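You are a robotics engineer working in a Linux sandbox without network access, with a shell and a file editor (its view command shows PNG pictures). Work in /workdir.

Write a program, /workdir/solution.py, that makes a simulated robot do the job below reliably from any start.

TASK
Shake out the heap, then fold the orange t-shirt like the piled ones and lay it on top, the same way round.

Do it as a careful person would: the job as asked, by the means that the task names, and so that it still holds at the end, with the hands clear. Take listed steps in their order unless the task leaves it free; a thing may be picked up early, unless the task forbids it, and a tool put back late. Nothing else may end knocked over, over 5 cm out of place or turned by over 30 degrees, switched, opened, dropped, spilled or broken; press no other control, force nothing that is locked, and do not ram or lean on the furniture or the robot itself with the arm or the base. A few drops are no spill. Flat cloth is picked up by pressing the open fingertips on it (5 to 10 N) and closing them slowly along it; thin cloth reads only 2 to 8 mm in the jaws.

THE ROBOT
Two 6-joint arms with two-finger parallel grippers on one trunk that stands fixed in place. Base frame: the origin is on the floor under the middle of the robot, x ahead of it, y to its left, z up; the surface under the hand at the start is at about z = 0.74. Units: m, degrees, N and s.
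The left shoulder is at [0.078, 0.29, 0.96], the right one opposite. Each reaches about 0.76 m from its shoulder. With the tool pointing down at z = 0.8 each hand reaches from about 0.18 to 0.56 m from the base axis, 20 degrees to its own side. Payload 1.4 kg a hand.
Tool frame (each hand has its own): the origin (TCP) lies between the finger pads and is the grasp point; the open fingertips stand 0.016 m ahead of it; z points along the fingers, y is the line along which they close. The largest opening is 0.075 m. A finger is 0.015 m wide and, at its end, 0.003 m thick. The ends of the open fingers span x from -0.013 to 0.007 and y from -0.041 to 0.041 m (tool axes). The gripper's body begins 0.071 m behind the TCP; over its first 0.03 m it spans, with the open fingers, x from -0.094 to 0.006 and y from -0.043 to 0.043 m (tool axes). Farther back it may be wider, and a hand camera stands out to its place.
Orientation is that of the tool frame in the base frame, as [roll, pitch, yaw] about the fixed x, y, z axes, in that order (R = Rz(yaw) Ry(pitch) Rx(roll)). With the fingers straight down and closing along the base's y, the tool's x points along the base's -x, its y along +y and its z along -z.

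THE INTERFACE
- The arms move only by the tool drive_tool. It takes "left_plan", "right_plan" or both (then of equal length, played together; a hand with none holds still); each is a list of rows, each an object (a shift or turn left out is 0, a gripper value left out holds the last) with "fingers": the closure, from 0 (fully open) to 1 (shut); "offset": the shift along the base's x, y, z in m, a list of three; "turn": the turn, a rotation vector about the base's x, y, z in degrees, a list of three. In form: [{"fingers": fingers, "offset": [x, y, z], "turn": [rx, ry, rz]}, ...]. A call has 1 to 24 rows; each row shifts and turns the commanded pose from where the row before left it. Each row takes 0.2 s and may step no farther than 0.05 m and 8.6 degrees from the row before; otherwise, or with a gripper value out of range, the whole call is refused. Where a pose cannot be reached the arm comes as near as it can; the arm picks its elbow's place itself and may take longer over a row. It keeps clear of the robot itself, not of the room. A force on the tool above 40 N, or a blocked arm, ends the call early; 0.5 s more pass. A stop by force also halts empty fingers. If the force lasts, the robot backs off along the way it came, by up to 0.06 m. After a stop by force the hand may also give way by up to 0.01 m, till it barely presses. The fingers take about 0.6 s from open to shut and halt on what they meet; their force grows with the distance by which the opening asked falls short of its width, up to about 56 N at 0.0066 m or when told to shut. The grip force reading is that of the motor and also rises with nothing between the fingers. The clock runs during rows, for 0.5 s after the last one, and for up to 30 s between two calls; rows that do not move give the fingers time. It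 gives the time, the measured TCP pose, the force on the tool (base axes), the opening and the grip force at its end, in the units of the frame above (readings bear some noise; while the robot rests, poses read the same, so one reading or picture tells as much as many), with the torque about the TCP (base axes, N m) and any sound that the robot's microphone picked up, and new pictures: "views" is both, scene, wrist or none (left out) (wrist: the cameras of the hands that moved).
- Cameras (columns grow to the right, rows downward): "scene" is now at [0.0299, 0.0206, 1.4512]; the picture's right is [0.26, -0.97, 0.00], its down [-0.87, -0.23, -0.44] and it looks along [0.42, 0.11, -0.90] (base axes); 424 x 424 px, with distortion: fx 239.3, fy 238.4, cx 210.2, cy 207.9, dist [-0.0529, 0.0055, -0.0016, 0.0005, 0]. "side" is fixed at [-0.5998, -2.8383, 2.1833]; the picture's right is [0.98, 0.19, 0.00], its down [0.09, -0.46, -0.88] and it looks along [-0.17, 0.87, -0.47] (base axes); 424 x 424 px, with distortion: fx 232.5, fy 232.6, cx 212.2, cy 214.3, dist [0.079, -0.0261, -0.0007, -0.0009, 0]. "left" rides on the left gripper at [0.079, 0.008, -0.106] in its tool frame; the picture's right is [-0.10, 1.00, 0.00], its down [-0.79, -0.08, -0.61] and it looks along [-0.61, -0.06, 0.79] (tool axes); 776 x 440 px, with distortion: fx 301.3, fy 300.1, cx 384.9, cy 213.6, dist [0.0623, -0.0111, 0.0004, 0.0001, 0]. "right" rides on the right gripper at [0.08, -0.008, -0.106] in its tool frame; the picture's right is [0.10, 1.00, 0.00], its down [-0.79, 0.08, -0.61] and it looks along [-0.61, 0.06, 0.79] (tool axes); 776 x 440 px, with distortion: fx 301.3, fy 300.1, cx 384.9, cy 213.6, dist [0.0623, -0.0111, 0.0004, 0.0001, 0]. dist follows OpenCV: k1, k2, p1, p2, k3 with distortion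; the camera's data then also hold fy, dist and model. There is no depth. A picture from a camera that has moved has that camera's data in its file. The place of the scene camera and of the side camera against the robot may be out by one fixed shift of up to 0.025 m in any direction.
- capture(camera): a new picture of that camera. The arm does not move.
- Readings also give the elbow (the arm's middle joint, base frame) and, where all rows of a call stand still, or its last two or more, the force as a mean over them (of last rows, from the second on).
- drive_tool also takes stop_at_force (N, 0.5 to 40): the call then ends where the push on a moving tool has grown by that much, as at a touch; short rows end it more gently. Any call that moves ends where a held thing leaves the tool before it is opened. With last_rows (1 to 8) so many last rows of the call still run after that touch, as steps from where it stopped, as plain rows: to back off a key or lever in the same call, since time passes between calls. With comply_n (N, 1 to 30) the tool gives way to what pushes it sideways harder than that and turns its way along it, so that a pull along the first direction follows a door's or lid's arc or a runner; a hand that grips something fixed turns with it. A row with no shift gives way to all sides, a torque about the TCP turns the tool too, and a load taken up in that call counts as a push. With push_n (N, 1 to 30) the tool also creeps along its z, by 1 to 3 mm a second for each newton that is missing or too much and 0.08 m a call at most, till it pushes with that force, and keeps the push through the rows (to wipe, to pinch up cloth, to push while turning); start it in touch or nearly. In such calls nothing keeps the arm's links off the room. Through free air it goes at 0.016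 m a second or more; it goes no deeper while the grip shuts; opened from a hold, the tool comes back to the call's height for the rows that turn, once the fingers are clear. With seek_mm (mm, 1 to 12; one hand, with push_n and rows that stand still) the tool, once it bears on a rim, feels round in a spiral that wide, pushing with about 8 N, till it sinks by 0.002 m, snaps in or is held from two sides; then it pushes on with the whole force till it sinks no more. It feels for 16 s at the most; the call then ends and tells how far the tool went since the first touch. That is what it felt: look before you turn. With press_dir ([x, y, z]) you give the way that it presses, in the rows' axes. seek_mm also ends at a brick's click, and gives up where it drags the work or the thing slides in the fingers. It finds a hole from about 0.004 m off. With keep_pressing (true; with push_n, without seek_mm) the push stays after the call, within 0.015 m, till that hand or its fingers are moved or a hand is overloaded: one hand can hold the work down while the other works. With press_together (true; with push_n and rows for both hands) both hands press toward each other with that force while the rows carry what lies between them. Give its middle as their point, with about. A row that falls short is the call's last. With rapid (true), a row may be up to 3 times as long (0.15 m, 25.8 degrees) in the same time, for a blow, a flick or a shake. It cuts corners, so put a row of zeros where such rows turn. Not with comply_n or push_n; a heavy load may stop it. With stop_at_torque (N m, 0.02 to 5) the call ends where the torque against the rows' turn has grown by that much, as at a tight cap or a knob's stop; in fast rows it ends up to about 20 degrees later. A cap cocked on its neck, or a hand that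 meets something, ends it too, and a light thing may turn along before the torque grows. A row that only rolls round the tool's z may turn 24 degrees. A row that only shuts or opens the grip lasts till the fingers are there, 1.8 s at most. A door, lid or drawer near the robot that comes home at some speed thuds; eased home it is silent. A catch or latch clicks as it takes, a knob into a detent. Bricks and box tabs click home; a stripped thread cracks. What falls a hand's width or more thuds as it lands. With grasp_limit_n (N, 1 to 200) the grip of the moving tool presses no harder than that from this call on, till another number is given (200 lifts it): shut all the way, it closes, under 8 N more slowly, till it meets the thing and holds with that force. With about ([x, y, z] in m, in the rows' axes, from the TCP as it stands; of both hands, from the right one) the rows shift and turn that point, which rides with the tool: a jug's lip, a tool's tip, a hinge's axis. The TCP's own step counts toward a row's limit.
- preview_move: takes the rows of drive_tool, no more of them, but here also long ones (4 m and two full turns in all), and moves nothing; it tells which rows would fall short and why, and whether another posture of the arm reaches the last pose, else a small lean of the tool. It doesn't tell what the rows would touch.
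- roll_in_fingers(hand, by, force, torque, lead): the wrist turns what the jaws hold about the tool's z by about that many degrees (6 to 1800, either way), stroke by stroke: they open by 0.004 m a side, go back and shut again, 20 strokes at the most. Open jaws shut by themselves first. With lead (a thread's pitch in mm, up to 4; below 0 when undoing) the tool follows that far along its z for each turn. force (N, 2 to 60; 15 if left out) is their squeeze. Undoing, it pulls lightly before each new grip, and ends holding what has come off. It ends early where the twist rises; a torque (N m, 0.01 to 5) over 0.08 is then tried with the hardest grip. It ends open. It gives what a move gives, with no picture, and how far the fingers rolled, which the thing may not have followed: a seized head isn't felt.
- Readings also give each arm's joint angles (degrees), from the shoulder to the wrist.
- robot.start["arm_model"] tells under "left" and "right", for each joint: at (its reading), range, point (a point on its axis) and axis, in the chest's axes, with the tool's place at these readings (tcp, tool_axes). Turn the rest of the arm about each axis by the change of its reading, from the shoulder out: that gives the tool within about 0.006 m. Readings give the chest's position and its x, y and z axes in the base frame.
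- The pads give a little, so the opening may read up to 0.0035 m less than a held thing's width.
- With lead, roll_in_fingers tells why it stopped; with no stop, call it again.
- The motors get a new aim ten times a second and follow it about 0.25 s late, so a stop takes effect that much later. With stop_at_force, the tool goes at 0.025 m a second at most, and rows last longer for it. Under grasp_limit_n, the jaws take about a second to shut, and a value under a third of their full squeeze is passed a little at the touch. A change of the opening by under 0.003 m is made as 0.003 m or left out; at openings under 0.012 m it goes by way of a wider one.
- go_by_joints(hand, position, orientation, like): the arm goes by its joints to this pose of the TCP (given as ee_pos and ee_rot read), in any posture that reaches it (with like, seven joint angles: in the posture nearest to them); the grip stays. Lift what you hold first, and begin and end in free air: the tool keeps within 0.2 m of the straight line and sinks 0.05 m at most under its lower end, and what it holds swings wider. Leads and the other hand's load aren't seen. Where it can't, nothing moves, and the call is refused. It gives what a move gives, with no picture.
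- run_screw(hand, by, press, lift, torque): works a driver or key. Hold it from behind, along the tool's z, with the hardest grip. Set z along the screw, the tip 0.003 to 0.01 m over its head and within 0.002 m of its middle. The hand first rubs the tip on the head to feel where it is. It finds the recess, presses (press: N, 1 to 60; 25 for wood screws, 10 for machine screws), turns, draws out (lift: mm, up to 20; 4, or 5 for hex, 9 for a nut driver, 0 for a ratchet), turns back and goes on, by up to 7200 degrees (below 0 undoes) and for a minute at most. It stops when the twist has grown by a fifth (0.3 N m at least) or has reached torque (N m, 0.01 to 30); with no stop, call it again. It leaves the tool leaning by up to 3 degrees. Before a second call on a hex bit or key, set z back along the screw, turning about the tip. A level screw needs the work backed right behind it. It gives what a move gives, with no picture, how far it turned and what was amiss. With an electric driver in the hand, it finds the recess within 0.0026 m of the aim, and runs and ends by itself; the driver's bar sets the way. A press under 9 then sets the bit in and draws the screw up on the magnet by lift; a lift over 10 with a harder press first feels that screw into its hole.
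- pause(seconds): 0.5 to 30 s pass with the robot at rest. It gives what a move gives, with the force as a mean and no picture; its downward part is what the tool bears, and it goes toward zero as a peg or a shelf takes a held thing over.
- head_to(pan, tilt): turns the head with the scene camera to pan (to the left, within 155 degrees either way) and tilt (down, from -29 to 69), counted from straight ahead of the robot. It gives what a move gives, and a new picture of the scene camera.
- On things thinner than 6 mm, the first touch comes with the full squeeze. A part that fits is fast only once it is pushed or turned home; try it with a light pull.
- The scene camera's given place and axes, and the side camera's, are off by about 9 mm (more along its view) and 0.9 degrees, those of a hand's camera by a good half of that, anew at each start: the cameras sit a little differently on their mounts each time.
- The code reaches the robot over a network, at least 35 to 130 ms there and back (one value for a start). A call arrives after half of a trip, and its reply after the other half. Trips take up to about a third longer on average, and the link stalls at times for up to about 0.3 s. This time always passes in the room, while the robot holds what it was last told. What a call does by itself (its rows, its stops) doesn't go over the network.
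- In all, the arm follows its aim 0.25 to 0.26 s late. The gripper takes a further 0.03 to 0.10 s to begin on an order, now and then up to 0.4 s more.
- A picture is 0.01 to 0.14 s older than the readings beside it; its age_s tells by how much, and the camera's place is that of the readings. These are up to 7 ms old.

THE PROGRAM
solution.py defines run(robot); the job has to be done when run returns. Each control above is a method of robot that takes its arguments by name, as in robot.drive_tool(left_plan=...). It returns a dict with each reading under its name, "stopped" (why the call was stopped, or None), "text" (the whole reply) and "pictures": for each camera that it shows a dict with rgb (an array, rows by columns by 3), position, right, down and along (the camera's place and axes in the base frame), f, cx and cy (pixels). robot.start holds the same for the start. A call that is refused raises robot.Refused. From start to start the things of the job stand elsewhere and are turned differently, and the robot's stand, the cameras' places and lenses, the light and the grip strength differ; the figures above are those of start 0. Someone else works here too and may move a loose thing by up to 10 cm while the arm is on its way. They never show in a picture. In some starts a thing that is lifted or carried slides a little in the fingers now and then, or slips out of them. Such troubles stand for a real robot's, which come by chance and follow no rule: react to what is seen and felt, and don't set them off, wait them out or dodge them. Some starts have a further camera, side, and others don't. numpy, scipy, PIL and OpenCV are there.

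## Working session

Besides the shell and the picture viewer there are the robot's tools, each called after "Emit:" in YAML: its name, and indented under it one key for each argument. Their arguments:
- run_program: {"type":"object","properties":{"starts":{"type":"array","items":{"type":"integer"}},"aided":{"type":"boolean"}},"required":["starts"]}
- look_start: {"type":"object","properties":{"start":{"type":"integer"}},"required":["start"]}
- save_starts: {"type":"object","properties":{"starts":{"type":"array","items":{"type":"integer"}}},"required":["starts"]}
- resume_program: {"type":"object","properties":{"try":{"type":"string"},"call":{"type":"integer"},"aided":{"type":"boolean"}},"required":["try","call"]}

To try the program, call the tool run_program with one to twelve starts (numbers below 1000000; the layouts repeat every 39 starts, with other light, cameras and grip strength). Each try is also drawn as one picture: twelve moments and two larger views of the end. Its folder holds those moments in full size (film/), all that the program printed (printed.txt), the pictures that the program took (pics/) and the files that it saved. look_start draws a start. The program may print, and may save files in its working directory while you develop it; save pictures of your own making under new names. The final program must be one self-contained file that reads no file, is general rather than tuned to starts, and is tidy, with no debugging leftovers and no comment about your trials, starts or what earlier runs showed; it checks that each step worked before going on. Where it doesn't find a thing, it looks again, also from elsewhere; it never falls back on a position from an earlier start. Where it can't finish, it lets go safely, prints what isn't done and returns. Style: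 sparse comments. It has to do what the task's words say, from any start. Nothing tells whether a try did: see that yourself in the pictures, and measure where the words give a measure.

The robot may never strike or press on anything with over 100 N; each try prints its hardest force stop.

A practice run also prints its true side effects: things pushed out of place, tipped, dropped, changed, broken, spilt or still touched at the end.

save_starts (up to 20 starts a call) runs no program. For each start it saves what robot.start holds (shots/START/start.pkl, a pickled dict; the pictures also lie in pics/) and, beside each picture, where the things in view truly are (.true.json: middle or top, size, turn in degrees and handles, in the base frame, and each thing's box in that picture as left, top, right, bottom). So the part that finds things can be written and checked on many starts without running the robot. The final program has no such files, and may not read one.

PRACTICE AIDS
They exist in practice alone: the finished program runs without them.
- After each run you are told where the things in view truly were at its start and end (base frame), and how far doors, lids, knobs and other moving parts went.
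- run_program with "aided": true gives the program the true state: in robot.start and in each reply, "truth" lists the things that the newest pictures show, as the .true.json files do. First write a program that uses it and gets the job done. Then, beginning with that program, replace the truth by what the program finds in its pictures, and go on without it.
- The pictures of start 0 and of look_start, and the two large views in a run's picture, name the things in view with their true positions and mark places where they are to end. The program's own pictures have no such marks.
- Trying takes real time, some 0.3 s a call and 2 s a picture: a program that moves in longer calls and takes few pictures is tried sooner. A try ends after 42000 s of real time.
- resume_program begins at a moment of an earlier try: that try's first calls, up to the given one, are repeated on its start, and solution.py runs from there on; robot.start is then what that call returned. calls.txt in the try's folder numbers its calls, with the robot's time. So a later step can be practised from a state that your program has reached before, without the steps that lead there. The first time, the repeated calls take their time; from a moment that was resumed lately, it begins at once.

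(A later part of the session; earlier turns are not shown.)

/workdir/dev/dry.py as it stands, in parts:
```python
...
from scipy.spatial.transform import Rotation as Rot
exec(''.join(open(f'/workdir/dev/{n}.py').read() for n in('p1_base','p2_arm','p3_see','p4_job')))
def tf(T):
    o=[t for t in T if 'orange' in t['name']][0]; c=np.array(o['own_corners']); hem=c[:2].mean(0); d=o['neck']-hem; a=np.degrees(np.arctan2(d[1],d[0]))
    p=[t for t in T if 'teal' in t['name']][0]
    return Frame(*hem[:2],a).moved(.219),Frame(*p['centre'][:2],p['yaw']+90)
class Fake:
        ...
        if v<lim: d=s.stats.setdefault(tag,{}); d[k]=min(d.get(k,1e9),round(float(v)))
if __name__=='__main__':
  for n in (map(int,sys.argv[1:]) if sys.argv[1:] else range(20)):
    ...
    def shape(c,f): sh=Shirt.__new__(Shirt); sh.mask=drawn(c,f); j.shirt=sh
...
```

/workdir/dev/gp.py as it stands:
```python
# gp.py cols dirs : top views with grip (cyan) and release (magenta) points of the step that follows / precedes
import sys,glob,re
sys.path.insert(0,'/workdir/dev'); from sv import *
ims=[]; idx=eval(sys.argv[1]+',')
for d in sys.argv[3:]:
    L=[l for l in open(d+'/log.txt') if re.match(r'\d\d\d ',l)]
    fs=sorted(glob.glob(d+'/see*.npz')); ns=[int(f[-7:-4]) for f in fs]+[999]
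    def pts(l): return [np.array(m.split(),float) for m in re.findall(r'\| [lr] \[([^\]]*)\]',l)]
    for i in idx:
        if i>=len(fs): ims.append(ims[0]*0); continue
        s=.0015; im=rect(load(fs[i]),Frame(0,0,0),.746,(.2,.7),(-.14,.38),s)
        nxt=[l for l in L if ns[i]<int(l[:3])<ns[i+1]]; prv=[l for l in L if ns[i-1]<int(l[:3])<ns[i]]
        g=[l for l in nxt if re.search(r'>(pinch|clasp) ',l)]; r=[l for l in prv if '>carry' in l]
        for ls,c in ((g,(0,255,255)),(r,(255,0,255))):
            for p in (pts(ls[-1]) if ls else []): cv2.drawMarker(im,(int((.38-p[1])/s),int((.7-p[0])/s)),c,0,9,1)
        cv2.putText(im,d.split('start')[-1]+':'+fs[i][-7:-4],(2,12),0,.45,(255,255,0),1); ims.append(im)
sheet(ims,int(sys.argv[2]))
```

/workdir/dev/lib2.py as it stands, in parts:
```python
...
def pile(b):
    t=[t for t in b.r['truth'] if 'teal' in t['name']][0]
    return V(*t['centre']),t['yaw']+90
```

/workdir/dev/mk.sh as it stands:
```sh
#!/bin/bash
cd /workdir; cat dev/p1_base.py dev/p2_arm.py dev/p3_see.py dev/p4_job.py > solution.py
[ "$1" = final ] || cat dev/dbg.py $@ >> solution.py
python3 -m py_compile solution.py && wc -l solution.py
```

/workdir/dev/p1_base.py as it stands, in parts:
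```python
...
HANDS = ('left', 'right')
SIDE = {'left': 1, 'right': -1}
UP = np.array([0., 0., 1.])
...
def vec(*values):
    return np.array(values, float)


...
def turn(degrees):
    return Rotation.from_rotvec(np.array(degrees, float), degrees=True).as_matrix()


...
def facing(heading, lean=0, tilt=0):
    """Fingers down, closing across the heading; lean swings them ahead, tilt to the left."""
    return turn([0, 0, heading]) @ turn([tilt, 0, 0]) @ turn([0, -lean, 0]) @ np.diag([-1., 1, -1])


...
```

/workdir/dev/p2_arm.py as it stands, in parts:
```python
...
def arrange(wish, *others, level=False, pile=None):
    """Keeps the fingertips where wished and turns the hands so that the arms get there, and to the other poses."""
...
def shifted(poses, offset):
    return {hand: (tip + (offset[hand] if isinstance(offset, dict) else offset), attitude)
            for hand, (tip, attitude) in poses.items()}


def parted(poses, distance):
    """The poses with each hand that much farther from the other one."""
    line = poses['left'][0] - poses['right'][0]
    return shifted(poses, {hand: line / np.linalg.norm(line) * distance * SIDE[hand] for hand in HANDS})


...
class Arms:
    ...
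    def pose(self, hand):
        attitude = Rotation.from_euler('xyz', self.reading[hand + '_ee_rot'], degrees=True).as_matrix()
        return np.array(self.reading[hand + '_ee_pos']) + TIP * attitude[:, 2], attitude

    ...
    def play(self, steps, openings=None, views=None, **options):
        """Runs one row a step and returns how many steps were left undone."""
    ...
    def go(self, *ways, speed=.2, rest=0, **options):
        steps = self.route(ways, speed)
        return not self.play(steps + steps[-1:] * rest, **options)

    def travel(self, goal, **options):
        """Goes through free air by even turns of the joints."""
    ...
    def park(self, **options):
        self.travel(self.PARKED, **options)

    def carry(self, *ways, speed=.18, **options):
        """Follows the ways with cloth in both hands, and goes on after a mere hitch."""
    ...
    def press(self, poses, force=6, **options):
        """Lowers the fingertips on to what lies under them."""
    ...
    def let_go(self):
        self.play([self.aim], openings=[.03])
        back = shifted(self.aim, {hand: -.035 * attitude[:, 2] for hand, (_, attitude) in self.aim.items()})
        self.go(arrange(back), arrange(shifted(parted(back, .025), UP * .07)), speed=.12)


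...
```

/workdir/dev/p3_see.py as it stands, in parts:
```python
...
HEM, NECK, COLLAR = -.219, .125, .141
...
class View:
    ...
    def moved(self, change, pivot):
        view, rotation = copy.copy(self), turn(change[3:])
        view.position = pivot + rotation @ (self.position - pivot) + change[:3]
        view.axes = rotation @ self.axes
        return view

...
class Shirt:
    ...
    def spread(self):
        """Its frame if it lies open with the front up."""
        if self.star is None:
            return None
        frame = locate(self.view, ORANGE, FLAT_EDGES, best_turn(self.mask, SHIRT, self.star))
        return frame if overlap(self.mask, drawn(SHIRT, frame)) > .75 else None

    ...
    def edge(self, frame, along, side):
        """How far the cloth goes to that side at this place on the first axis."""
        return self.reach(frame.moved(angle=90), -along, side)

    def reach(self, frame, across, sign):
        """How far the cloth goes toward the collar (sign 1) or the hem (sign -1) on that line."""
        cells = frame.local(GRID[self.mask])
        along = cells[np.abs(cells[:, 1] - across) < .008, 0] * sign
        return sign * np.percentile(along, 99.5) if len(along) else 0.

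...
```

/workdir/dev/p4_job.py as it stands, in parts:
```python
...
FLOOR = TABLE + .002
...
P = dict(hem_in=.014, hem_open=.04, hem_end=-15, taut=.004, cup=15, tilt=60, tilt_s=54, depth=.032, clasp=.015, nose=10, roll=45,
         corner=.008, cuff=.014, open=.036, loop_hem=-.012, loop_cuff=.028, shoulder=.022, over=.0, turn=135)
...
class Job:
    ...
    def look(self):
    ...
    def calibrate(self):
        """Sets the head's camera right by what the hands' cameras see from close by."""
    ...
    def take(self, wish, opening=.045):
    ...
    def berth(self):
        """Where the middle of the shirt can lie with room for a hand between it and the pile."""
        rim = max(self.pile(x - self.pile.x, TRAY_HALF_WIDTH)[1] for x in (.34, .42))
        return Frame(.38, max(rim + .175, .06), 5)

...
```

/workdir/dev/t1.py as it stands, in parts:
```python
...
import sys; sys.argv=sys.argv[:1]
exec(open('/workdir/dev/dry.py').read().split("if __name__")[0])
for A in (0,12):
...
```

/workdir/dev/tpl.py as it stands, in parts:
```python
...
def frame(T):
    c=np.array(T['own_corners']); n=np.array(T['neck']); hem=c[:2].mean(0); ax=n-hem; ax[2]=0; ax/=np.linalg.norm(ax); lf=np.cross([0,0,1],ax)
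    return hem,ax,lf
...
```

```bash
cd /workdir; cat > dev/x.py <<'E'
VARIANTS = [dict(ac=.10, ins=.012, endp=25, taut=.004), dict(ac=.135, ins=.012, endp=25, taut=.004)]
def spanning(frame, z, half, pitch, toe, lean):
    both = turn([0, 0, frame.angle]) @ turn([0, -pitch, 0])
    return {hand: (frame(0, SIDE[hand] * half, z), both @ facing((toe - 90) * SIDE[hand], lean)) for hand in HANDS}
def shake_out(self, shirt):
    al = np.interp(P['ac'], (.056, .113, .216), (.13, .103, .045)) - P['ins']
    grip, place = shirt.moved(al), self.berth().moved(-.06, .04)
    L = al - HEM
    wish = {}
    for hand in HANDS:
        tip = grip(0, SIDE[hand] * P['ac'], FLOOR); way = tip[:2] - vec(.06, .3 * SIDE[hand]); far = np.linalg.norm(way)
        head = np.degrees(np.arctan2(way[1], way[0])); w = np.interp(far, (.55, .72), (0, 1))
        wish[hand] = tip, facing((1 - w) * (shirt.angle - 60 * SIDE[hand]) + w * head, np.interp(far, (.45, .55, .72), (20, 30, 55)))
    held = self.take(wish, opening=.04)
    half = np.linalg.norm(self.arms.pose('left')[0] - self.arms.pose('right')[0]) / 2 + P['taut']
    def holding(frame, height, pitch): return spanning(frame, FLOOR + height, half, pitch, 25, 25)
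    self.carry(shifted(held, UP * .06 - shirt.axes[0] * .015), holding(grip.moved(-.11), .24, 20), holding(place.moved(.14), .38, 30), speed=.2)
    high = arrange(holding(place.moved(.14), .41, 30)); low = shifted(high, -UP * .045)
    self.arms.play([high, low] * 3 + [low] * 2, rapid=True)
    self.carry(holding(place.moved(L + .02), L + .035, 50), speed=.12, views='scene')
    self.carry(*[holding(place.moved(L - d), L - d + e, pitch) for d, e, pitch in ((0, -.0, 50), (.07, .005, 45), (.18, .015, 35), (L - .05, .02, 30), (L, .012, P['endp']))][:0],
               *[holding(place.moved(a), h, pitch) for a, h, pitch in ((L, L, 50), (L - .07, L - .065, 45), (L - .18, L - .165, 35), (.05, .07, 30), (0, .012, P['endp']))], speed=.15, views='both')
    self.arms.let_go()
Job.shake_out = shake_out
def do(self):
    self.look(); self.calibrate(); self.shake_out(self.shirt.spread()); self.look()
Job.do = do
def closeup(spy): pass
E
dev/mk.sh dev/x.py; cat > dev/dry2.py <<'E'
import sys; sys.path.insert(0,'/workdir/dev')
src=open('/workdir/dev/dry.py').read(); exec(src[:src.index("if __name__")]); exec(open('/workdir/dev/x.py').read())
for n in map(int,sys.argv[1:]):
    P.update(VARIANTS[n//39%len(VARIANTS)])
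    r=Fake(n); j=Job(r); S,j.pile=tf(r.truth); r.pile=j.pile; a=j.arms
    a.park(); a.travel(arrange({'left': (S(-.02, 0, .86), facing(S.angle, -10)),'right': (j.pile(0, 0, .9), facing(j.pile.angle, -10))}))
    j.shake_out(S); a.park(); print(n,r.stats)
E
python3 dev/dry2.py 1 2 3 10 9 7 40 41 42 49
```

```text
877 solution.py
1 {}
2 {}
3 {}
10 {}
9 {}
7 {}
40 {}
41 {}
42 {}
49 {}
```

Emit:
run_program:
  starts: [1,2,3,10,9,7,40,41,42,49]

```text
start 1: the program ran to its end; ended at 38 s after 16 calls; force stops 0; side effects: none; picture: runs/028_start1/film.png
truly, at the start (base frame, m): orange baby t-shirt middle [0.498, 0.038, 0.742], its own corners (two of the hem, then the upper outer ends) [[0.31, 0.165, 0.742], [0.321, -0.104, 0.744], [0.594, -0.167, 0.743], [0.576, 0.251, 0.743]], the middle of its top edge [0.658, 0.045, 0.742], 100% lying open; folded teal t-shirt middle [0.431, -0.394, 0.794], turned -63.0 degrees; folded blue t-shirt middle [0.433, -0.39, 0.774], turned -63.0 degrees; folded cream t-shirt middle [0.432, -0.393, 0.754], turned -64.0 degrees; clothes tray middle [0.432, -0.393, 0.746], turned -63.0 degrees
truly, at the end (base frame, m): orange baby t-shirt middle [0.403, 0.112, 0.745], its own corners (two of the hem, then the upper outer ends) [[0.562, 0.262, 0.742], [0.583, -0.003, 0.745], [0.326, -0.091, 0.753], [0.362, 0.236, 0.755]], the middle of its top edge [0.352, 0.106, 0.746], 83% lying open; folded teal t-shirt middle [0.431, -0.394, 0.794], turned -63.0 degrees; folded blue t-shirt middle [0.433, -0.39, 0.774], turned -63.0 degrees; folded cream t-shirt middle [0.432, -0.393, 0.754], turned -64.0 degrees; clothes tray middle [0.432, -0.393, 0.746], turned -63.0 degrees

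start 2: the program ran to its end; ended at 51 s after 28 calls; force stops 0; side effects: none; picture: runs/028_start2/film.png
truly, at the start (base frame, m): orange baby t-shirt middle [0.505, 0.198, 0.742], its own corners (two of the hem, then the upper outer ends) [[0.307, 0.31, 0.742], [0.341, 0.043, 0.744], [0.617, 0.002, 0.743], [0.566, 0.417, 0.743]], the middle of its top edge [0.664, 0.218, 0.742], 100% lying open; folded teal t-shirt middle [0.42, -0.262, 0.794], turned -70.0 degrees; folded blue t-shirt middle [0.422, -0.254, 0.774], turned -70.0 degrees; folded cream t-shirt middle [0.421, -0.258, 0.754], turned -71.0 degrees; clothes tray middle [0.42, -0.261, 0.746], turned -71.0 degrees
truly, at the end (base frame, m): orange baby t-shirt middle [0.505, 0.19, 0.745], its own corners (two of the hem, then the upper outer ends) [[0.354, 0.352, 0.742], [0.327, 0.084, 0.745], [0.524, -0.021, 0.741], [0.623, 0.367, 0.744]], the middle of its top edge [0.642, 0.152, 0.742], 93% lying open; folded blue t-shirt middle [0.422, -0.254, 0.774], turned -70.0 degrees; clothes tray middle [0.42, -0.261, 0.746], turned -71.0 degrees; folded teal t-shirt middle [0.42, -0.262, 0.794], turned -70.0 degrees; folded cream t-shirt middle [0.421, -0.258, 0.754], turned -71.0 degrees; birch play board middle [0.595, 0.12, 0.374], turned 90.0 degrees
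!! 27 shake_out>take>let_go ["left hand out of reach, approached as far as the arm can: row 1 (row 1: the arm can't take that pose from this posture; short by 0.0 m and 5.0 degrees)"]
FAILED the fingers got no hold of the shirt

start 3: the program ran to its end; ended at 38 s after 16 calls; force stops 0; side effects: none; picture: runs/028_start3/film.png
truly, at the start (base frame, m): orange baby t-shirt middle [0.411, 0.136, 0.742], its own corners (two of the hem, then the upper outer ends) [[0.251, 0.295, 0.742], [0.212, 0.029, 0.744], [0.468, -0.084, 0.743], [0.528, 0.33, 0.743]], the middle of its top edge [0.571, 0.112, 0.742], 100% lying open; folded teal t-shirt middle [0.327, -0.293, 0.794], turned -93.0 degrees; folded blue t-shirt middle [0.33, -0.294, 0.774], turned -92.0 degrees; folded cream t-shirt middle [0.327, -0.298, 0.754], turned -93.0 degrees; clothes tray middle [0.328, -0.293, 0.746], turned -93.0 degrees
truly, at the end (base frame, m): orange baby t-shirt middle [0.415, 0.109, 0.747], its own corners (two of the hem, then the upper outer ends) [[0.564, 0.254, 0.742], [0.576, 0.002, 0.751], [0.385, -0.058, 0.741], [0.359, 0.262, 0.768]], the middle of its top edge [0.353, 0.091, 0.751], 79% lying open; folded teal t-shirt middle [0.327, -0.293, 0.794], turned -93.0 degrees; folded blue t-shirt middle [0.33, -0.294, 0.774], turned -92.0 degrees; folded cream t-shirt middle [0.327, -0.298, 0.754], turned -93.0 degrees; clothes tray middle [0.328, -0.293, 0.746], turned -93.0 degrees

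start 10: the program ran to its end; ended at 40 s after 16 calls; force stops 0; side effects: none; picture: runs/028_start10/film.png
truly, at the start (base frame, m): orange baby t-shirt middle [0.402, 0.195, 0.742], its own corners (two of the hem, then the upper outer ends) [[0.199, 0.295, 0.742], [0.248, 0.03, 0.744], [0.526, 0.005, 0.743], [0.451, 0.416, 0.743]], the middle of its top edge [0.561, 0.224, 0.742], 100% lying open; folded teal t-shirt middle [0.368, -0.249, 0.794], turned -89.0 degrees; folded blue t-shirt middle [0.373, -0.247, 0.774], turned -89.0 degrees; folded cream t-shirt middle [0.369, -0.251, 0.754], turned -90.0 degrees; clothes tray middle [0.369, -0.248, 0.746], turned -89.0 degrees
truly, at the end (base frame, m): orange baby t-shirt middle [0.409, 0.104, 0.747], its own corners (two of the hem, then the upper outer ends) [[0.544, 0.234, 0.741], [0.586, 0.024, 0.746], [0.39, -0.066, 0.758], [0.354, 0.257, 0.757]], the middle of its top edge [0.362, 0.092, 0.746], 78% lying open; folded teal t-shirt middle [0.368, -0.249, 0.794], turned -89.0 degrees; folded blue t-shirt middle [0.373, -0.247, 0.774], turned -89.0 degrees; folded cream t-shirt middle [0.369, -0.251, 0.754], turned -90.0 degrees; clothes tray middle [0.369, -0.248, 0.746], turned -89.0 degrees

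start 9: the program ran to its end; ended at 47 s after 21 calls; force stops 0; side effects: none; picture: runs/028_start9/film.png
truly, at the start (base frame, m): orange baby t-shirt middle [0.414, 0.087, 0.742], its own corners (two of the hem, then the upper outer ends) [[0.194, 0.138, 0.742], [0.301, -0.109, 0.744], [0.578, -0.07, 0.743], [0.412, 0.313, 0.743]], the middle of its top edge [0.562, 0.151, 0.742], 100% lying open; folded teal t-shirt middle [0.389, -0.307, 0.794], turned -104.0 degrees; folded blue t-shirt middle [0.391, -0.315, 0.774], turned -103.0 degrees; folded cream t-shirt middle [0.388, -0.317, 0.754], turned -105.0 degrees; clothes tray middle [0.39, -0.306, 0.746], turned -104.0 degrees
truly, at the end (base frame, m): orange baby t-shirt middle [0.428, 0.094, 0.746], its own corners (two of the hem, then the upper outer ends) [[0.561, 0.236, 0.741], [0.561, 0.069, 0.742], [0.425, -0.105, 0.749], [0.307, 0.257, 0.76]], the middle of its top edge [0.357, 0.047, 0.752], 83% lying open; folded teal t-shirt middle [0.389, -0.307, 0.794], turned -104.0 degrees; folded blue t-shirt middle [0.391, -0.315, 0.774], turned -103.0 degrees; folded cream t-shirt middle [0.388, -0.317, 0.754], turned -105.0 degrees; clothes tray middle [0.39, -0.306, 0.746], turned -104.0 degrees

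start 7: the program ran to its end; ended at 47 s after 21 calls; force stops 0; side effects: none; picture: runs/028_start7/film.png
truly, at the start (base frame, m): orange baby t-shirt middle [0.445, 0.087, 0.742], its own corners (two of the hem, then the upper outer ends) [[0.227, 0.146, 0.742], [0.325, -0.104, 0.744], [0.603, -0.075, 0.743], [0.45, 0.314, 0.743]], the middle of its top edge [0.595, 0.147, 0.742], 100% lying open; folded teal t-shirt middle [0.385, -0.342, 0.794], turned -74.0 degrees; folded blue t-shirt middle [0.389, -0.335, 0.774], turned -74.0 degrees; folded cream t-shirt middle [0.387, -0.338, 0.754], turned -75.0 degrees; clothes tray middle [0.386, -0.341, 0.746], turned -74.0 degrees
truly, at the end (base frame, m): orange baby t-shirt middle [0.419, 0.097, 0.748], its own corners (two of the hem, then the upper outer ends) [[0.555, 0.253, 0.742], [0.592, 0.027, 0.748], [0.419, -0.062, 0.741], [0.284, 0.255, 0.753]], the middle of its top edge [0.338, 0.057, 0.754], 82% lying open; folded teal t-shirt middle [0.385, -0.342, 0.794], turned -74.0 degrees; folded blue t-shirt middle [0.389, -0.335, 0.774], turned -74.0 degrees; folded cream t-shirt middle [0.387, -0.338, 0.754], turned -75.0 degrees; clothes tray middle [0.386, -0.341, 0.746], turned -74.0 degrees

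start 40: the program ran to its end; ended at 42 s after 17 calls; force stops 0; side effects: none; picture: runs/028_start40/film.png
truly, at the start (base frame, m): orange baby t-shirt middle [0.498, 0.038, 0.742], its own corners (two of the hem, then the upper outer ends) [[0.31, 0.165, 0.742], [0.321, -0.104, 0.744], [0.594, -0.167, 0.743], [0.576, 0.251, 0.743]], the middle of its top edge [0.658, 0.045, 0.742], 100% lying open; folded teal t-shirt middle [0.431, -0.394, 0.794], turned -63.0 degrees; folded blue t-shirt middle [0.433, -0.39, 0.774], turned -63.0 degrees; folded cream t-shirt middle [0.432, -0.393, 0.754], turned -64.0 degrees; clothes tray middle [0.432, -0.393, 0.746], turned -63.0 degrees
truly, at the end (base frame, m): orange baby t-shirt middle [0.395, 0.109, 0.746], its own corners (two of the hem, then the upper outer ends) [[0.556, 0.248, 0.742], [0.566, -0.017, 0.745], [0.311, -0.085, 0.755], [0.309, 0.303, 0.761]], the middle of its top edge [0.377, 0.11, 0.746], 80% lying open; folded teal t-shirt middle [0.431, -0.394, 0.794], turned -63.0 degrees; folded blue t-shirt middle [0.433, -0.39, 0.774], turned -63.0 degrees; folded cream t-shirt middle [0.432, -0.393, 0.754], turned -64.0 degrees; clothes tray middle [0.432, -0.393, 0.746], turned -63.0 degrees

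start 41: the program ran to its end; ended at 41 s after 16 calls; force stops 0; side effects: none; picture: runs/028_start41/film.png
truly, at the start (base frame, m): orange baby t-shirt middle [0.505, 0.198, 0.742], its own corners (two of the hem, then the upper outer ends) [[0.307, 0.31, 0.742], [0.341, 0.043, 0.744], [0.617, 0.002, 0.743], [0.566, 0.417, 0.743]], the middle of its top edge [0.664, 0.218, 0.742], 100% lying open; folded teal t-shirt middle [0.42, -0.262, 0.794], turned -70.0 degrees; folded blue t-shirt middle [0.422, -0.254, 0.774], turned -70.0 degrees; folded cream t-shirt middle [0.421, -0.258, 0.754], turned -71.0 degrees; clothes tray middle [0.42, -0.261, 0.746], turned -71.0 degrees
truly, at the end (base frame, m): orange baby t-shirt middle [0.411, 0.117, 0.745], its own corners (two of the hem, then the upper outer ends) [[0.57, 0.251, 0.75], [0.585, -0.012, 0.745], [0.325, -0.084, 0.754], [0.311, 0.311, 0.753]], the middle of its top edge [0.37, 0.118, 0.746], 84% lying open; folded teal t-shirt middle [0.42, -0.262, 0.794], turned -70.0 degrees

start 42: the program crashed; ended at 5 s after 2 calls; force stops 0; side effects: none; picture: runs/028_start42/film.png
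truly, at the start (base frame, m): orange baby t-shirt middle [0.411, 0.136, 0.742], its own corners (two of the hem, then the upper outer ends) [[0.251, 0.295, 0.742], [0.212, 0.029, 0.744], [0.468, -0.084, 0.743], [0.528, 0.33, 0.743]], the middle of its top edge [0.571, 0.112, 0.742], 100% lying open; folded teal t-shirt middle [0.327, -0.293, 0.794], turned -93.0 degrees; folded blue t-shirt middle [0.33, -0.294, 0.774], turned -92.0 degrees; folded cream t-shirt middle [0.327, -0.298, 0.754], turned -93.0 degrees; clothes tray middle [0.328, -0.293, 0.746], turned -93.0 degrees
truly, at the end (base frame, m): orange baby t-shirt middle [0.411, 0.136, 0.742], its own corners (two of the hem, then the upper outer ends) [[0.251, 0.295, 0.742], [0.212, 0.029, 0.744], [0.468, -0.084, 0.743], [0.528, 0.33, 0.743]], the middle of its top edge [0.571, 0.112, 0.742], 100% lying open; folded teal t-shirt middle [0.327, -0.293, 0.794], turned -93.0 degrees; folded blue t-shirt middle [0.33, -0.294, 0.774], turned -92.0 degrees; folded cream t-shirt middle [0.327, -0.298, 0.754], turned -93.0 degrees; clothes tray middle [0.328, -0.293, 0.746], turned -93.0 degrees
 box (0.479 0.061 44.4) 0.214 x 0.093
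Traceback (most recent call last):
  File "solution.py", line 847, in run
    try: run0(spy)
         ~~~~^^^^^
  File "solution.py", line 779, in run
    Job(robot).do()
    ~~~~~~~~~~~~~^^
  File "solution.py", line 875, in do
    self.look(); self.calibrate(); self.shake_out(self.shirt.spread()); self.look()
                 ~~~~~~~~~~~~~~^^
  File "solution.py", line 648, in calibrate
    arms.travel(arrange({'left': (shirt(-.02, 0, .79), facing(shirt.angle, -10)),
                                  ~~~~~^^^^^^^^^^^^^^
TypeError: 'NoneType' object is not callable

start 49: the program ran to its end; ended at 38 s after 16 calls; force stops 0; side effects: none; picture: runs/028_start49/film.png
truly, at the start (base frame, m): orange baby t-shirt middle [0.402, 0.195, 0.742], its own corners (two of the hem, then the upper outer ends) [[0.199, 0.295, 0.742], [0.248, 0.03, 0.744], [0.526, 0.005, 0.743], [0.451, 0.416, 0.743]], the middle of its top edge [0.561, 0.224, 0.742], 100% lying open; folded teal t-shirt middle [0.368, -0.249, 0.794], turned -89.0 degrees; folded blue t-shirt middle [0.373, -0.247, 0.774], turned -89.0 degrees; folded cream t-shirt middle [0.369, -0.251, 0.754], turned -90.0 degrees; clothes tray middle [0.369, -0.248, 0.746], turned -89.0 degrees
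truly, at the end (base frame, m): orange baby t-shirt middle [0.399, 0.099, 0.746], its own corners (two of the hem, then the upper outer ends) [[0.542, 0.247, 0.742], [0.576, -0.015, 0.745], [0.349, -0.1, 0.759], [0.308, 0.289, 0.759]], the middle of its top edge [0.372, 0.097, 0.746], 79% lying open; folded teal t-shirt middle [0.368, -0.249, 0.794], turned -89.0 degrees; folded blue t-shirt middle [0.373, -0.247, 0.774], turned -89.0 degrees; folded cream t-shirt middle [0.369, -0.251, 0.754], turned -90.0 degrees; clothes tray middle [0.369, -0.248, 0.746], turned -89.0 degrees
```

```bash
cd /workdir; python3 dev/gp.py 3 4 runs/028_start{1,3,10,9,7,40,41,49}; python3 - <<'E'
import cv2,glob,numpy as np
a=cv2.imread('/workdir/m.png'); f=sorted(glob.glob('/workdir/runs/028_start42/pics/*_scene.png'))[-1]; b=cv2.imread(f)
c=[cv2.imread(sorted(glob.glob('/workdir/runs/028_start%d/pics/*_scene.png'%n))[-3]) for n in (1,10)]
r=np.hstack([b]+c); r=cv2.copyMakeBorder(r,0,0,0,a.shape[1]-r.shape[1],0); cv2.imwrite('/workdir/m.png',np.vstack([a,r]))
E
```

```text
Traceback (most recent call last):
  File "/workdir/dev/gp.py", line 10, in <module>
    if i>=len(fs): ims.append(ims[0]*0); continue
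                              ~~~^^^
IndexError: list index out of range
```

View /workdir/m.png

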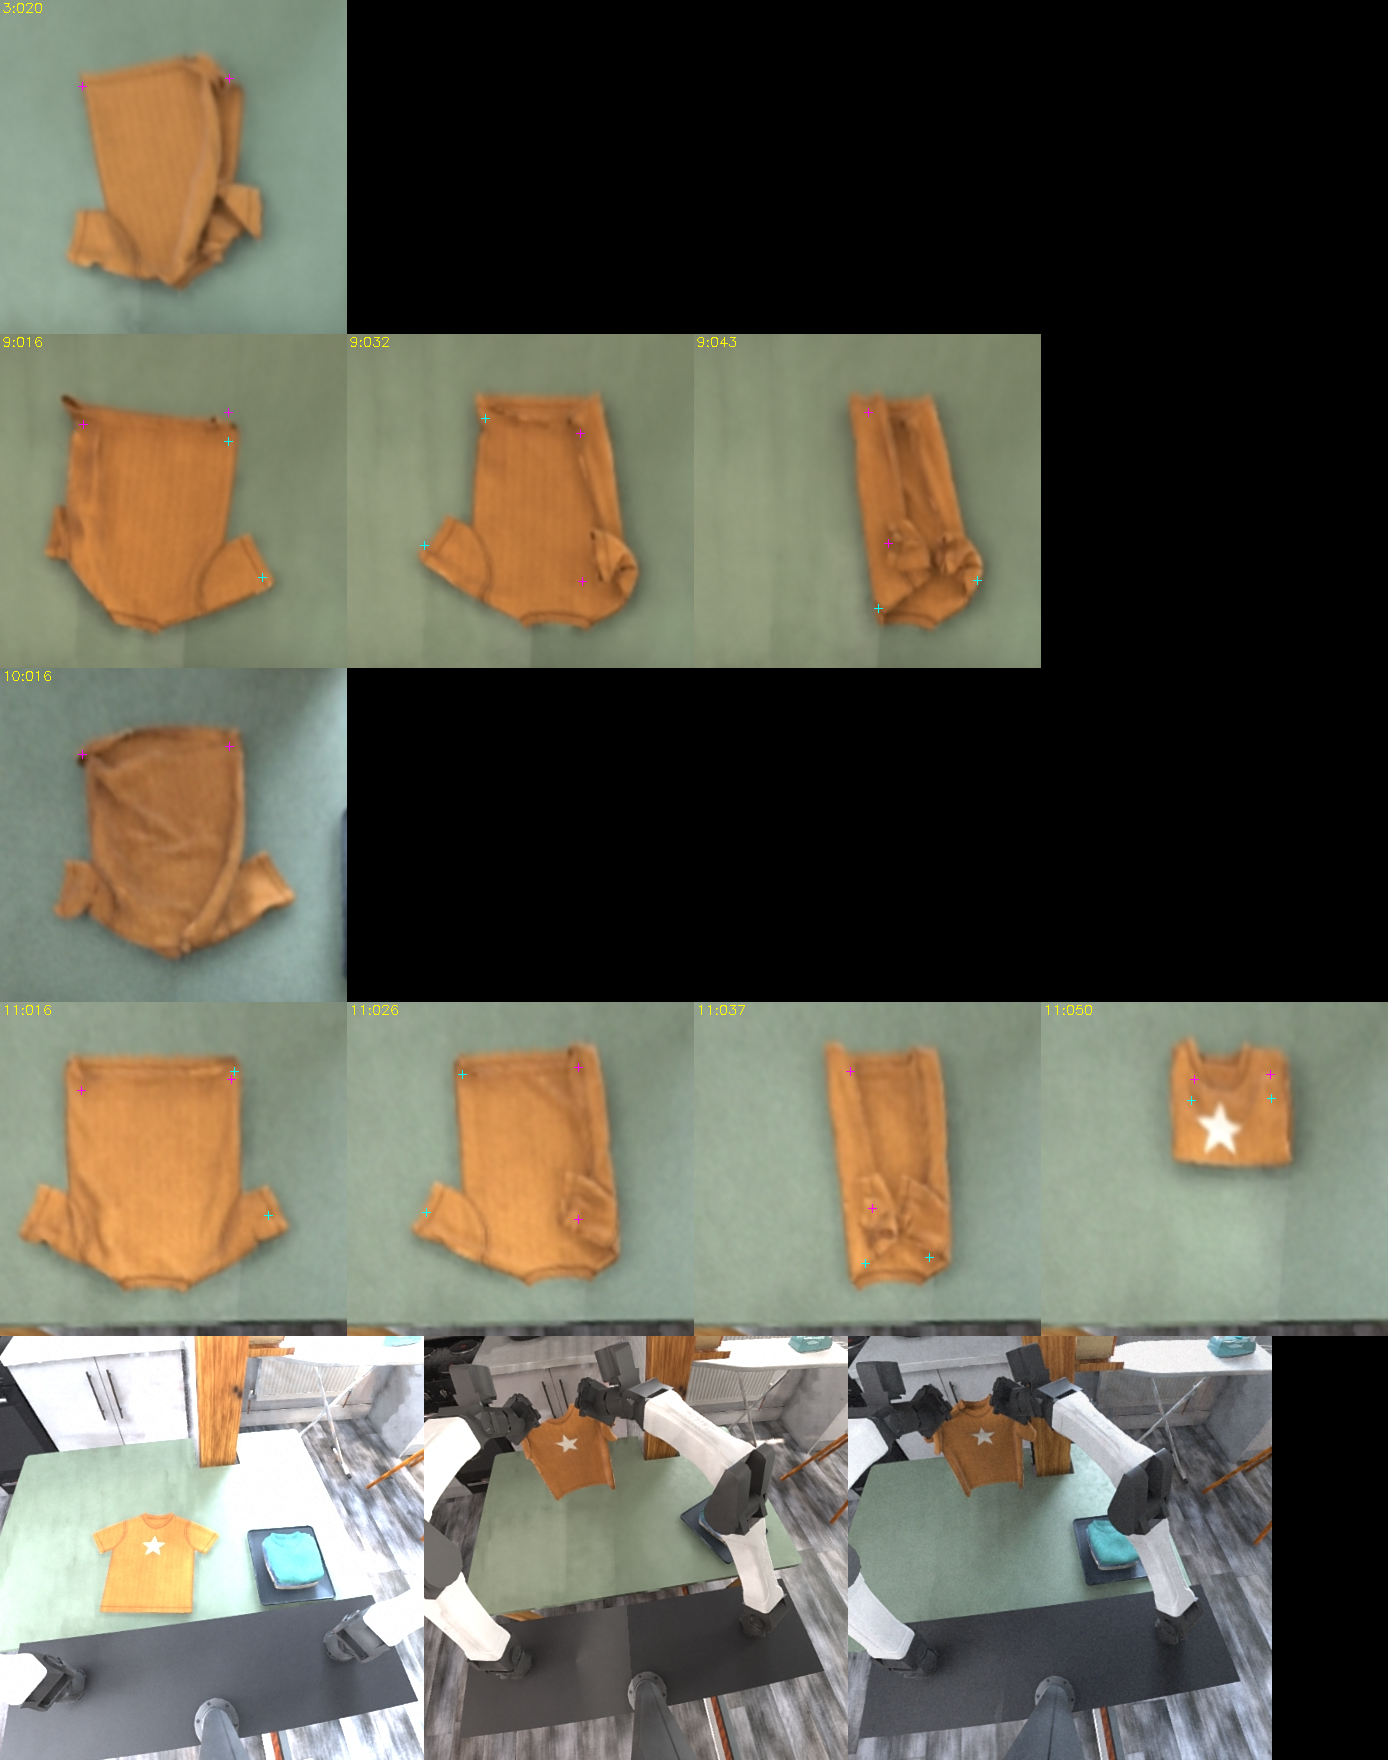

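```bash
cd /workdir; python3 dev/gp.py 2 4 runs/028_start{1,3,10,9,7,40,41,49}
```

```text
(no output)
```

View /workdir/m.png

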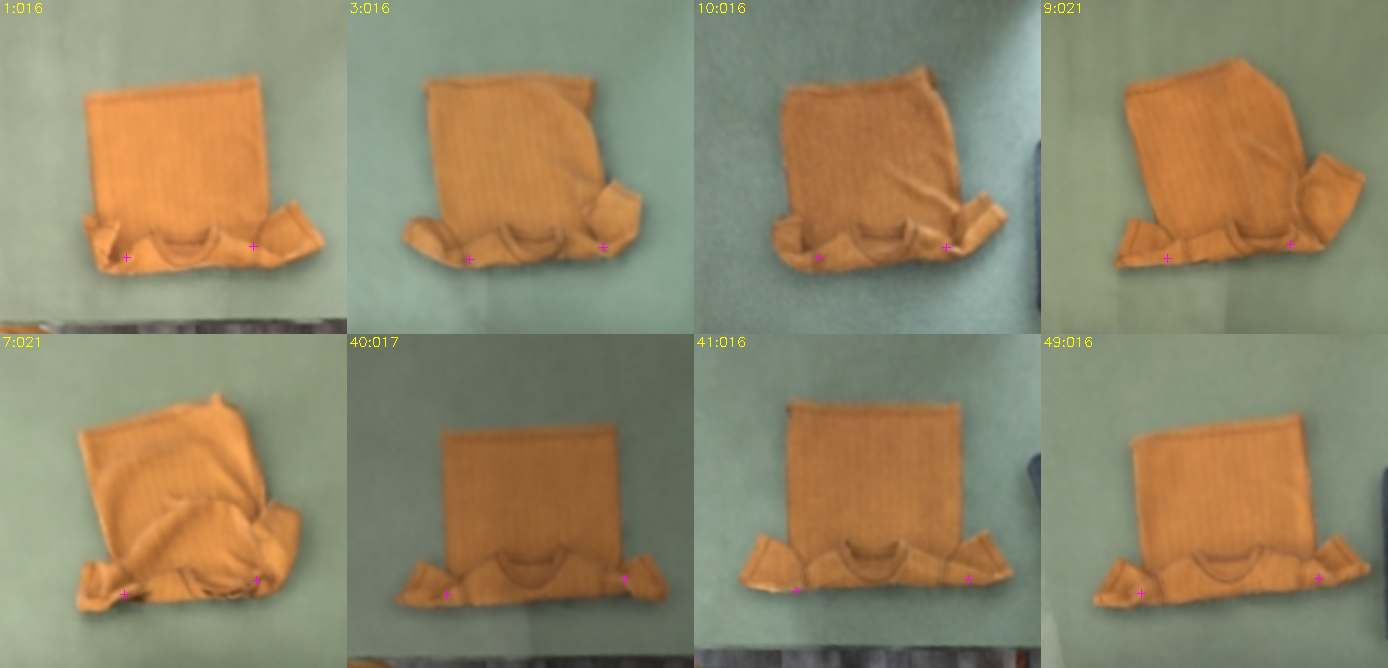

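```bash
cd /workdir; for n in 2 7 9 40 41 49; do echo == $n; grep -E "take>pinch" runs/028_start$n/log.txt | sed -n 2,6p | cut -c20-190; done
```

```text
== 2
pinch>press   t=17/26 | l [0.628 0.307 0.75 ] e[20  0 41] F[-6  0  9] g0.0399 | r [0.651 0.102 0.745] e[20 13 71] F[-9 -6 17] g0.0399
pinch>press   t=18/36 | l [0.628 0.307 0.75 ] e[20  0 41] F[-6 -1 10] g0.0399 | r [0.651 0.101 0.745] e[20 13 69] F[-3 -2 15] g0.0399
pinch>press   t=19/47 | l [0.628 0.307 0.75 ] e[20  0 41] F[-6 -1 10] g0.0399 | r [0.651 0.101 0.745] e[20 13 69] F[-3 -3 15] g0.0399
pinch>press   t=21/59 | l [0.628 0.307 0.75 ] e[20  0 41] F[-6  0 10] g0.0399 | r [0.651 0.101 0.745] e[20 13 69] F[-3 -2 15] g0.0399
pinch         t=23/86 | l [0.632 0.306 0.75 ] e[24 -1 42] F[-6 -1  9] g0.0038 | r [0.651 0.101 0.745] e[20 13 69] F[-1 -1 15] g0.0000
== 7
pinch>press   t=16/25 | l [0.52  0.233 0.741] e[10 -1 21] F[-3  1  8] g0.0401 | r [0.609 0.046 0.754] e[31 19 59] F[-7 -4 10] g0.0399
pinch         t=18/50 | l [0.519 0.228 0.741] e[ 9 -6 21] F[-3  1 10] g0.0029 | r [0.613 0.046 0.753] e[35 18 58] F[-8 -5  9] g0.0000
pinch         t=22/82 | l [0.527 0.231 0.78 ] e[-2  0  3] F[-7  1  0] g0.0399 | r [0.603 0.043 0.782] e[ 0 -2  5] F[-11  -6   1] g0.0401
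pinch>press   t=25/103 | l [0.519 0.233 0.741] e[10 -2 20] F[-3  1  8] g0.0399 | r [0.608 0.046 0.754] e[30 18 59] F[-6 -3  9] g0.0399
pinch         t=27/134 | l [0.518 0.228 0.741] e[ 9 -6 21] F[-2  0  8] g0.0036 | r [0.611 0.049 0.752] e[33 21 58] F[-9 -6 10] g0.0015
== 9
pinch>press   t=17/30 | l [0.486 0.235 0.742] e[ 8 -1 18] F[-2  1  9] g0.0400 | r [0.581 0.051 0.759] e[29 19 60] F[-7 -4 11] g0.0398
pinch         t=19/54 | l [0.486 0.231 0.742] e[ 8 -5 19] F[-3  1  8] g0.0035 | r [0.589 0.051 0.759] e[37 19 60] F[-5 -4  9] g0.0000
pinch         t=23/91 | l [0.492 0.233 0.78 ] e[-5  0  3] F[-4  1  1] g0.0396 | r [0.575 0.05  0.783] e[0 1 6] F[-11  -7   1] g0.0400
pinch>press   t=25/102 | l [0.487 0.235 0.742] e[ 9 -1 19] F[-3  1  8] g0.0396 | r [0.572 0.047 0.757] e[20 15 58] F[-9 -5 13] g0.0396
pinch         t=28/123 | l [0.487 0.23  0.742] e[ 9 -6 19] F[-3 -1  8] g0.0035 | r [0.579 0.053 0.757] e[27 21 59] F[-8 -5 11] g0.0020
== 40
pinch>press   t=20/32 | l [0.601 0.174 0.749] e[22 -4 38] F[ 1  1 11] g0.0400 | r [ 0.61  -0.101  0.74 ] e[20  7 35] F[-1 -1  7] g0.0400
pinch         t=23/65 | l [0.603 0.172 0.749] e[24 -6 39] F[ 1  1 10] g0.0026 | r [ 0.612 -0.097  0.74 ] e[22 12 35] F[-3 -1  6] g0.0026
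== 41
pinch>press   t=17/27 | l [0.607 0.34  0.748] e[13  1 37] F[-1  1 10] g0.0398 | r [0.648 0.072 0.743] e[30 20 61] F[-3 -2  7] g0.0400
pinch         t=20/59 | l [0.608 0.337 0.749] e[14 -2 37] F[-6  0  9] g0.0041 | r [0.649 0.076 0.743] e[31 24 61] F[-5 -2  7] g0.0020
== 49
pinch>press   t=16/28 | l [0.475 0.351 0.741] e[ 6  1 16] F[-1  0  8] g0.0402 | r [0.541 0.088 0.749] e[25 21 49] F[-2 -2  8] g0.0398
pinch         t=19/60 | l [0.476 0.349 0.74 ] e[ 6 -1 16] F[-4  0  8] g0.0027 | r [0.543 0.09  0.749] e[27 23 49] F[-5 -3  8] g0.0027
```

```bash
cd /workdir; python3 - <<'E'
s=open('dev/x.py').read()
s=s.replace("VARIANTS = [dict(ac=.10, ins=.012, endp=25, taut=.004), dict(ac=.135, ins=.012, endp=25, taut=.004)]","P.update(ac=.135, ins=.01, endp=25, taut=.004)\nVARIANTS = [dict(mode=0), dict(mode=1), dict(mode=2)]")
s=s.replace("self.berth().moved(-.06, .04)","self.berth().moved(-.005, .03)")
s=s.replace("    self.arms.let_go()\nJob.shake_out","    self.arms.let_go()\n    return place\nJob.shake_out")
s=s.replace("""    self.look(); self.calibrate(); self.shake_out(self.shirt.spread()); self.look()
""","""    self.look(); self.calibrate(); place = self.shake_out(self.shirt.spread()); self.look()
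    sh = self.shirt
    place = place.moved(0, (sh.edge(place, .13, 1) + sh.edge(place, .13, -1)) / 2)
    self.unroll(place.moved(sh.reach(place, 0, -1))); self.look()
def unroll(self, fold):
    arms = self.arms
    if P['mode'] == 0:
        def at(a, z=FLOOR): return spanning(fold.moved(a), z, .045, 0, 0, 30)
        poses = arrange(at(.055, FLOOR + .006), at(-.08), level=True, pile=self.pile)
        arms.travel(arrange(shifted(parted(poses, .025), UP * .1)), openings=[0.])
        arms.go(shifted(poses, UP * .03)); arms.press(poses, 3, views='wrist')
        arms.go(shifted(arms.aim, -fold.axes[0] * .06 - UP * .002), speed=.06, views='wrist')
        arms.go(shifted(arms.aim, -fold.axes[0] * .07 - UP * .002), speed=.06, views='wrist')
        arms.go(arrange(shifted(parted(poses, .025), -fold.axes[0] * .13 + UP * .1)))
    if P['mode'] == 1:
        def at(a): return {'left': (fold(.15, 0, FLOOR + .002), facing(fold.angle - 60, 35)), 'right': (fold(a, 0, FLOOR + .005), facing(fold.angle + 90, 25))}
        poses = arrange(at(.05), at(-.08), level=True, pile=self.pile)
        arms.travel(arrange(shifted(parted(poses, .025), UP * .1)), openings=[0.])
        arms.go(shifted(poses, UP * .03)); arms.press(poses, 3.5, views='wrist')
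        for d in (.06, .07):
            arms.go(shifted(arms.aim, {'left': np.zeros(3), 'right': -fold.axes[0] * d - UP * .002}), speed=.06, views='wrist')
        arms.go(shifted({h: (arms.pose(h)[0], poses[h][1]) for h in HANDS}, UP * .1))
    if P['mode'] == 2:
        def at(a, z): return spanning(fold.moved(a), z, .055, 0, 0, 30)
        poses = arrange(at(.05, FLOOR + .006), level=True, pile=self.pile)
        arms.travel(arrange(shifted(parted(poses, .025), UP * .1)), openings=[.03])
        arms.go(shifted(poses, UP * .03)); arms.press(poses, 2.5, views='wrist')
        arms.play([arms.aim] * 6, openings=[.025, .02, .015, 0])
        arms.go(at(.035, FLOOR + .04), at(0, FLOOR + .05), speed=.08, views='wrist')
        arms.go(at(-.04, FLOOR + .035), at(-.06, FLOOR + .015), speed=.08, views='wrist')
        arms.let_go()
Job.unroll = unroll
""")
open('dev/x.py','w').write(s)
s=open('dev/dry2.py').read()
s=s.replace("j.shake_out(S); a.park();","S=j.shake_out(S); a.park(); j.unroll(S); a.park();")
open('dev/dry2.py','w').write(s)
E
dev/mk.sh dev/x.py; python3 dev/dry2.py 1 7 10 40 46 49 79 85 88
```

```text
910 solution.py
1 {}
7 {}
10 {}
40 {}
46 {}
49 {}
79 {}
85 {}
88 {}
```

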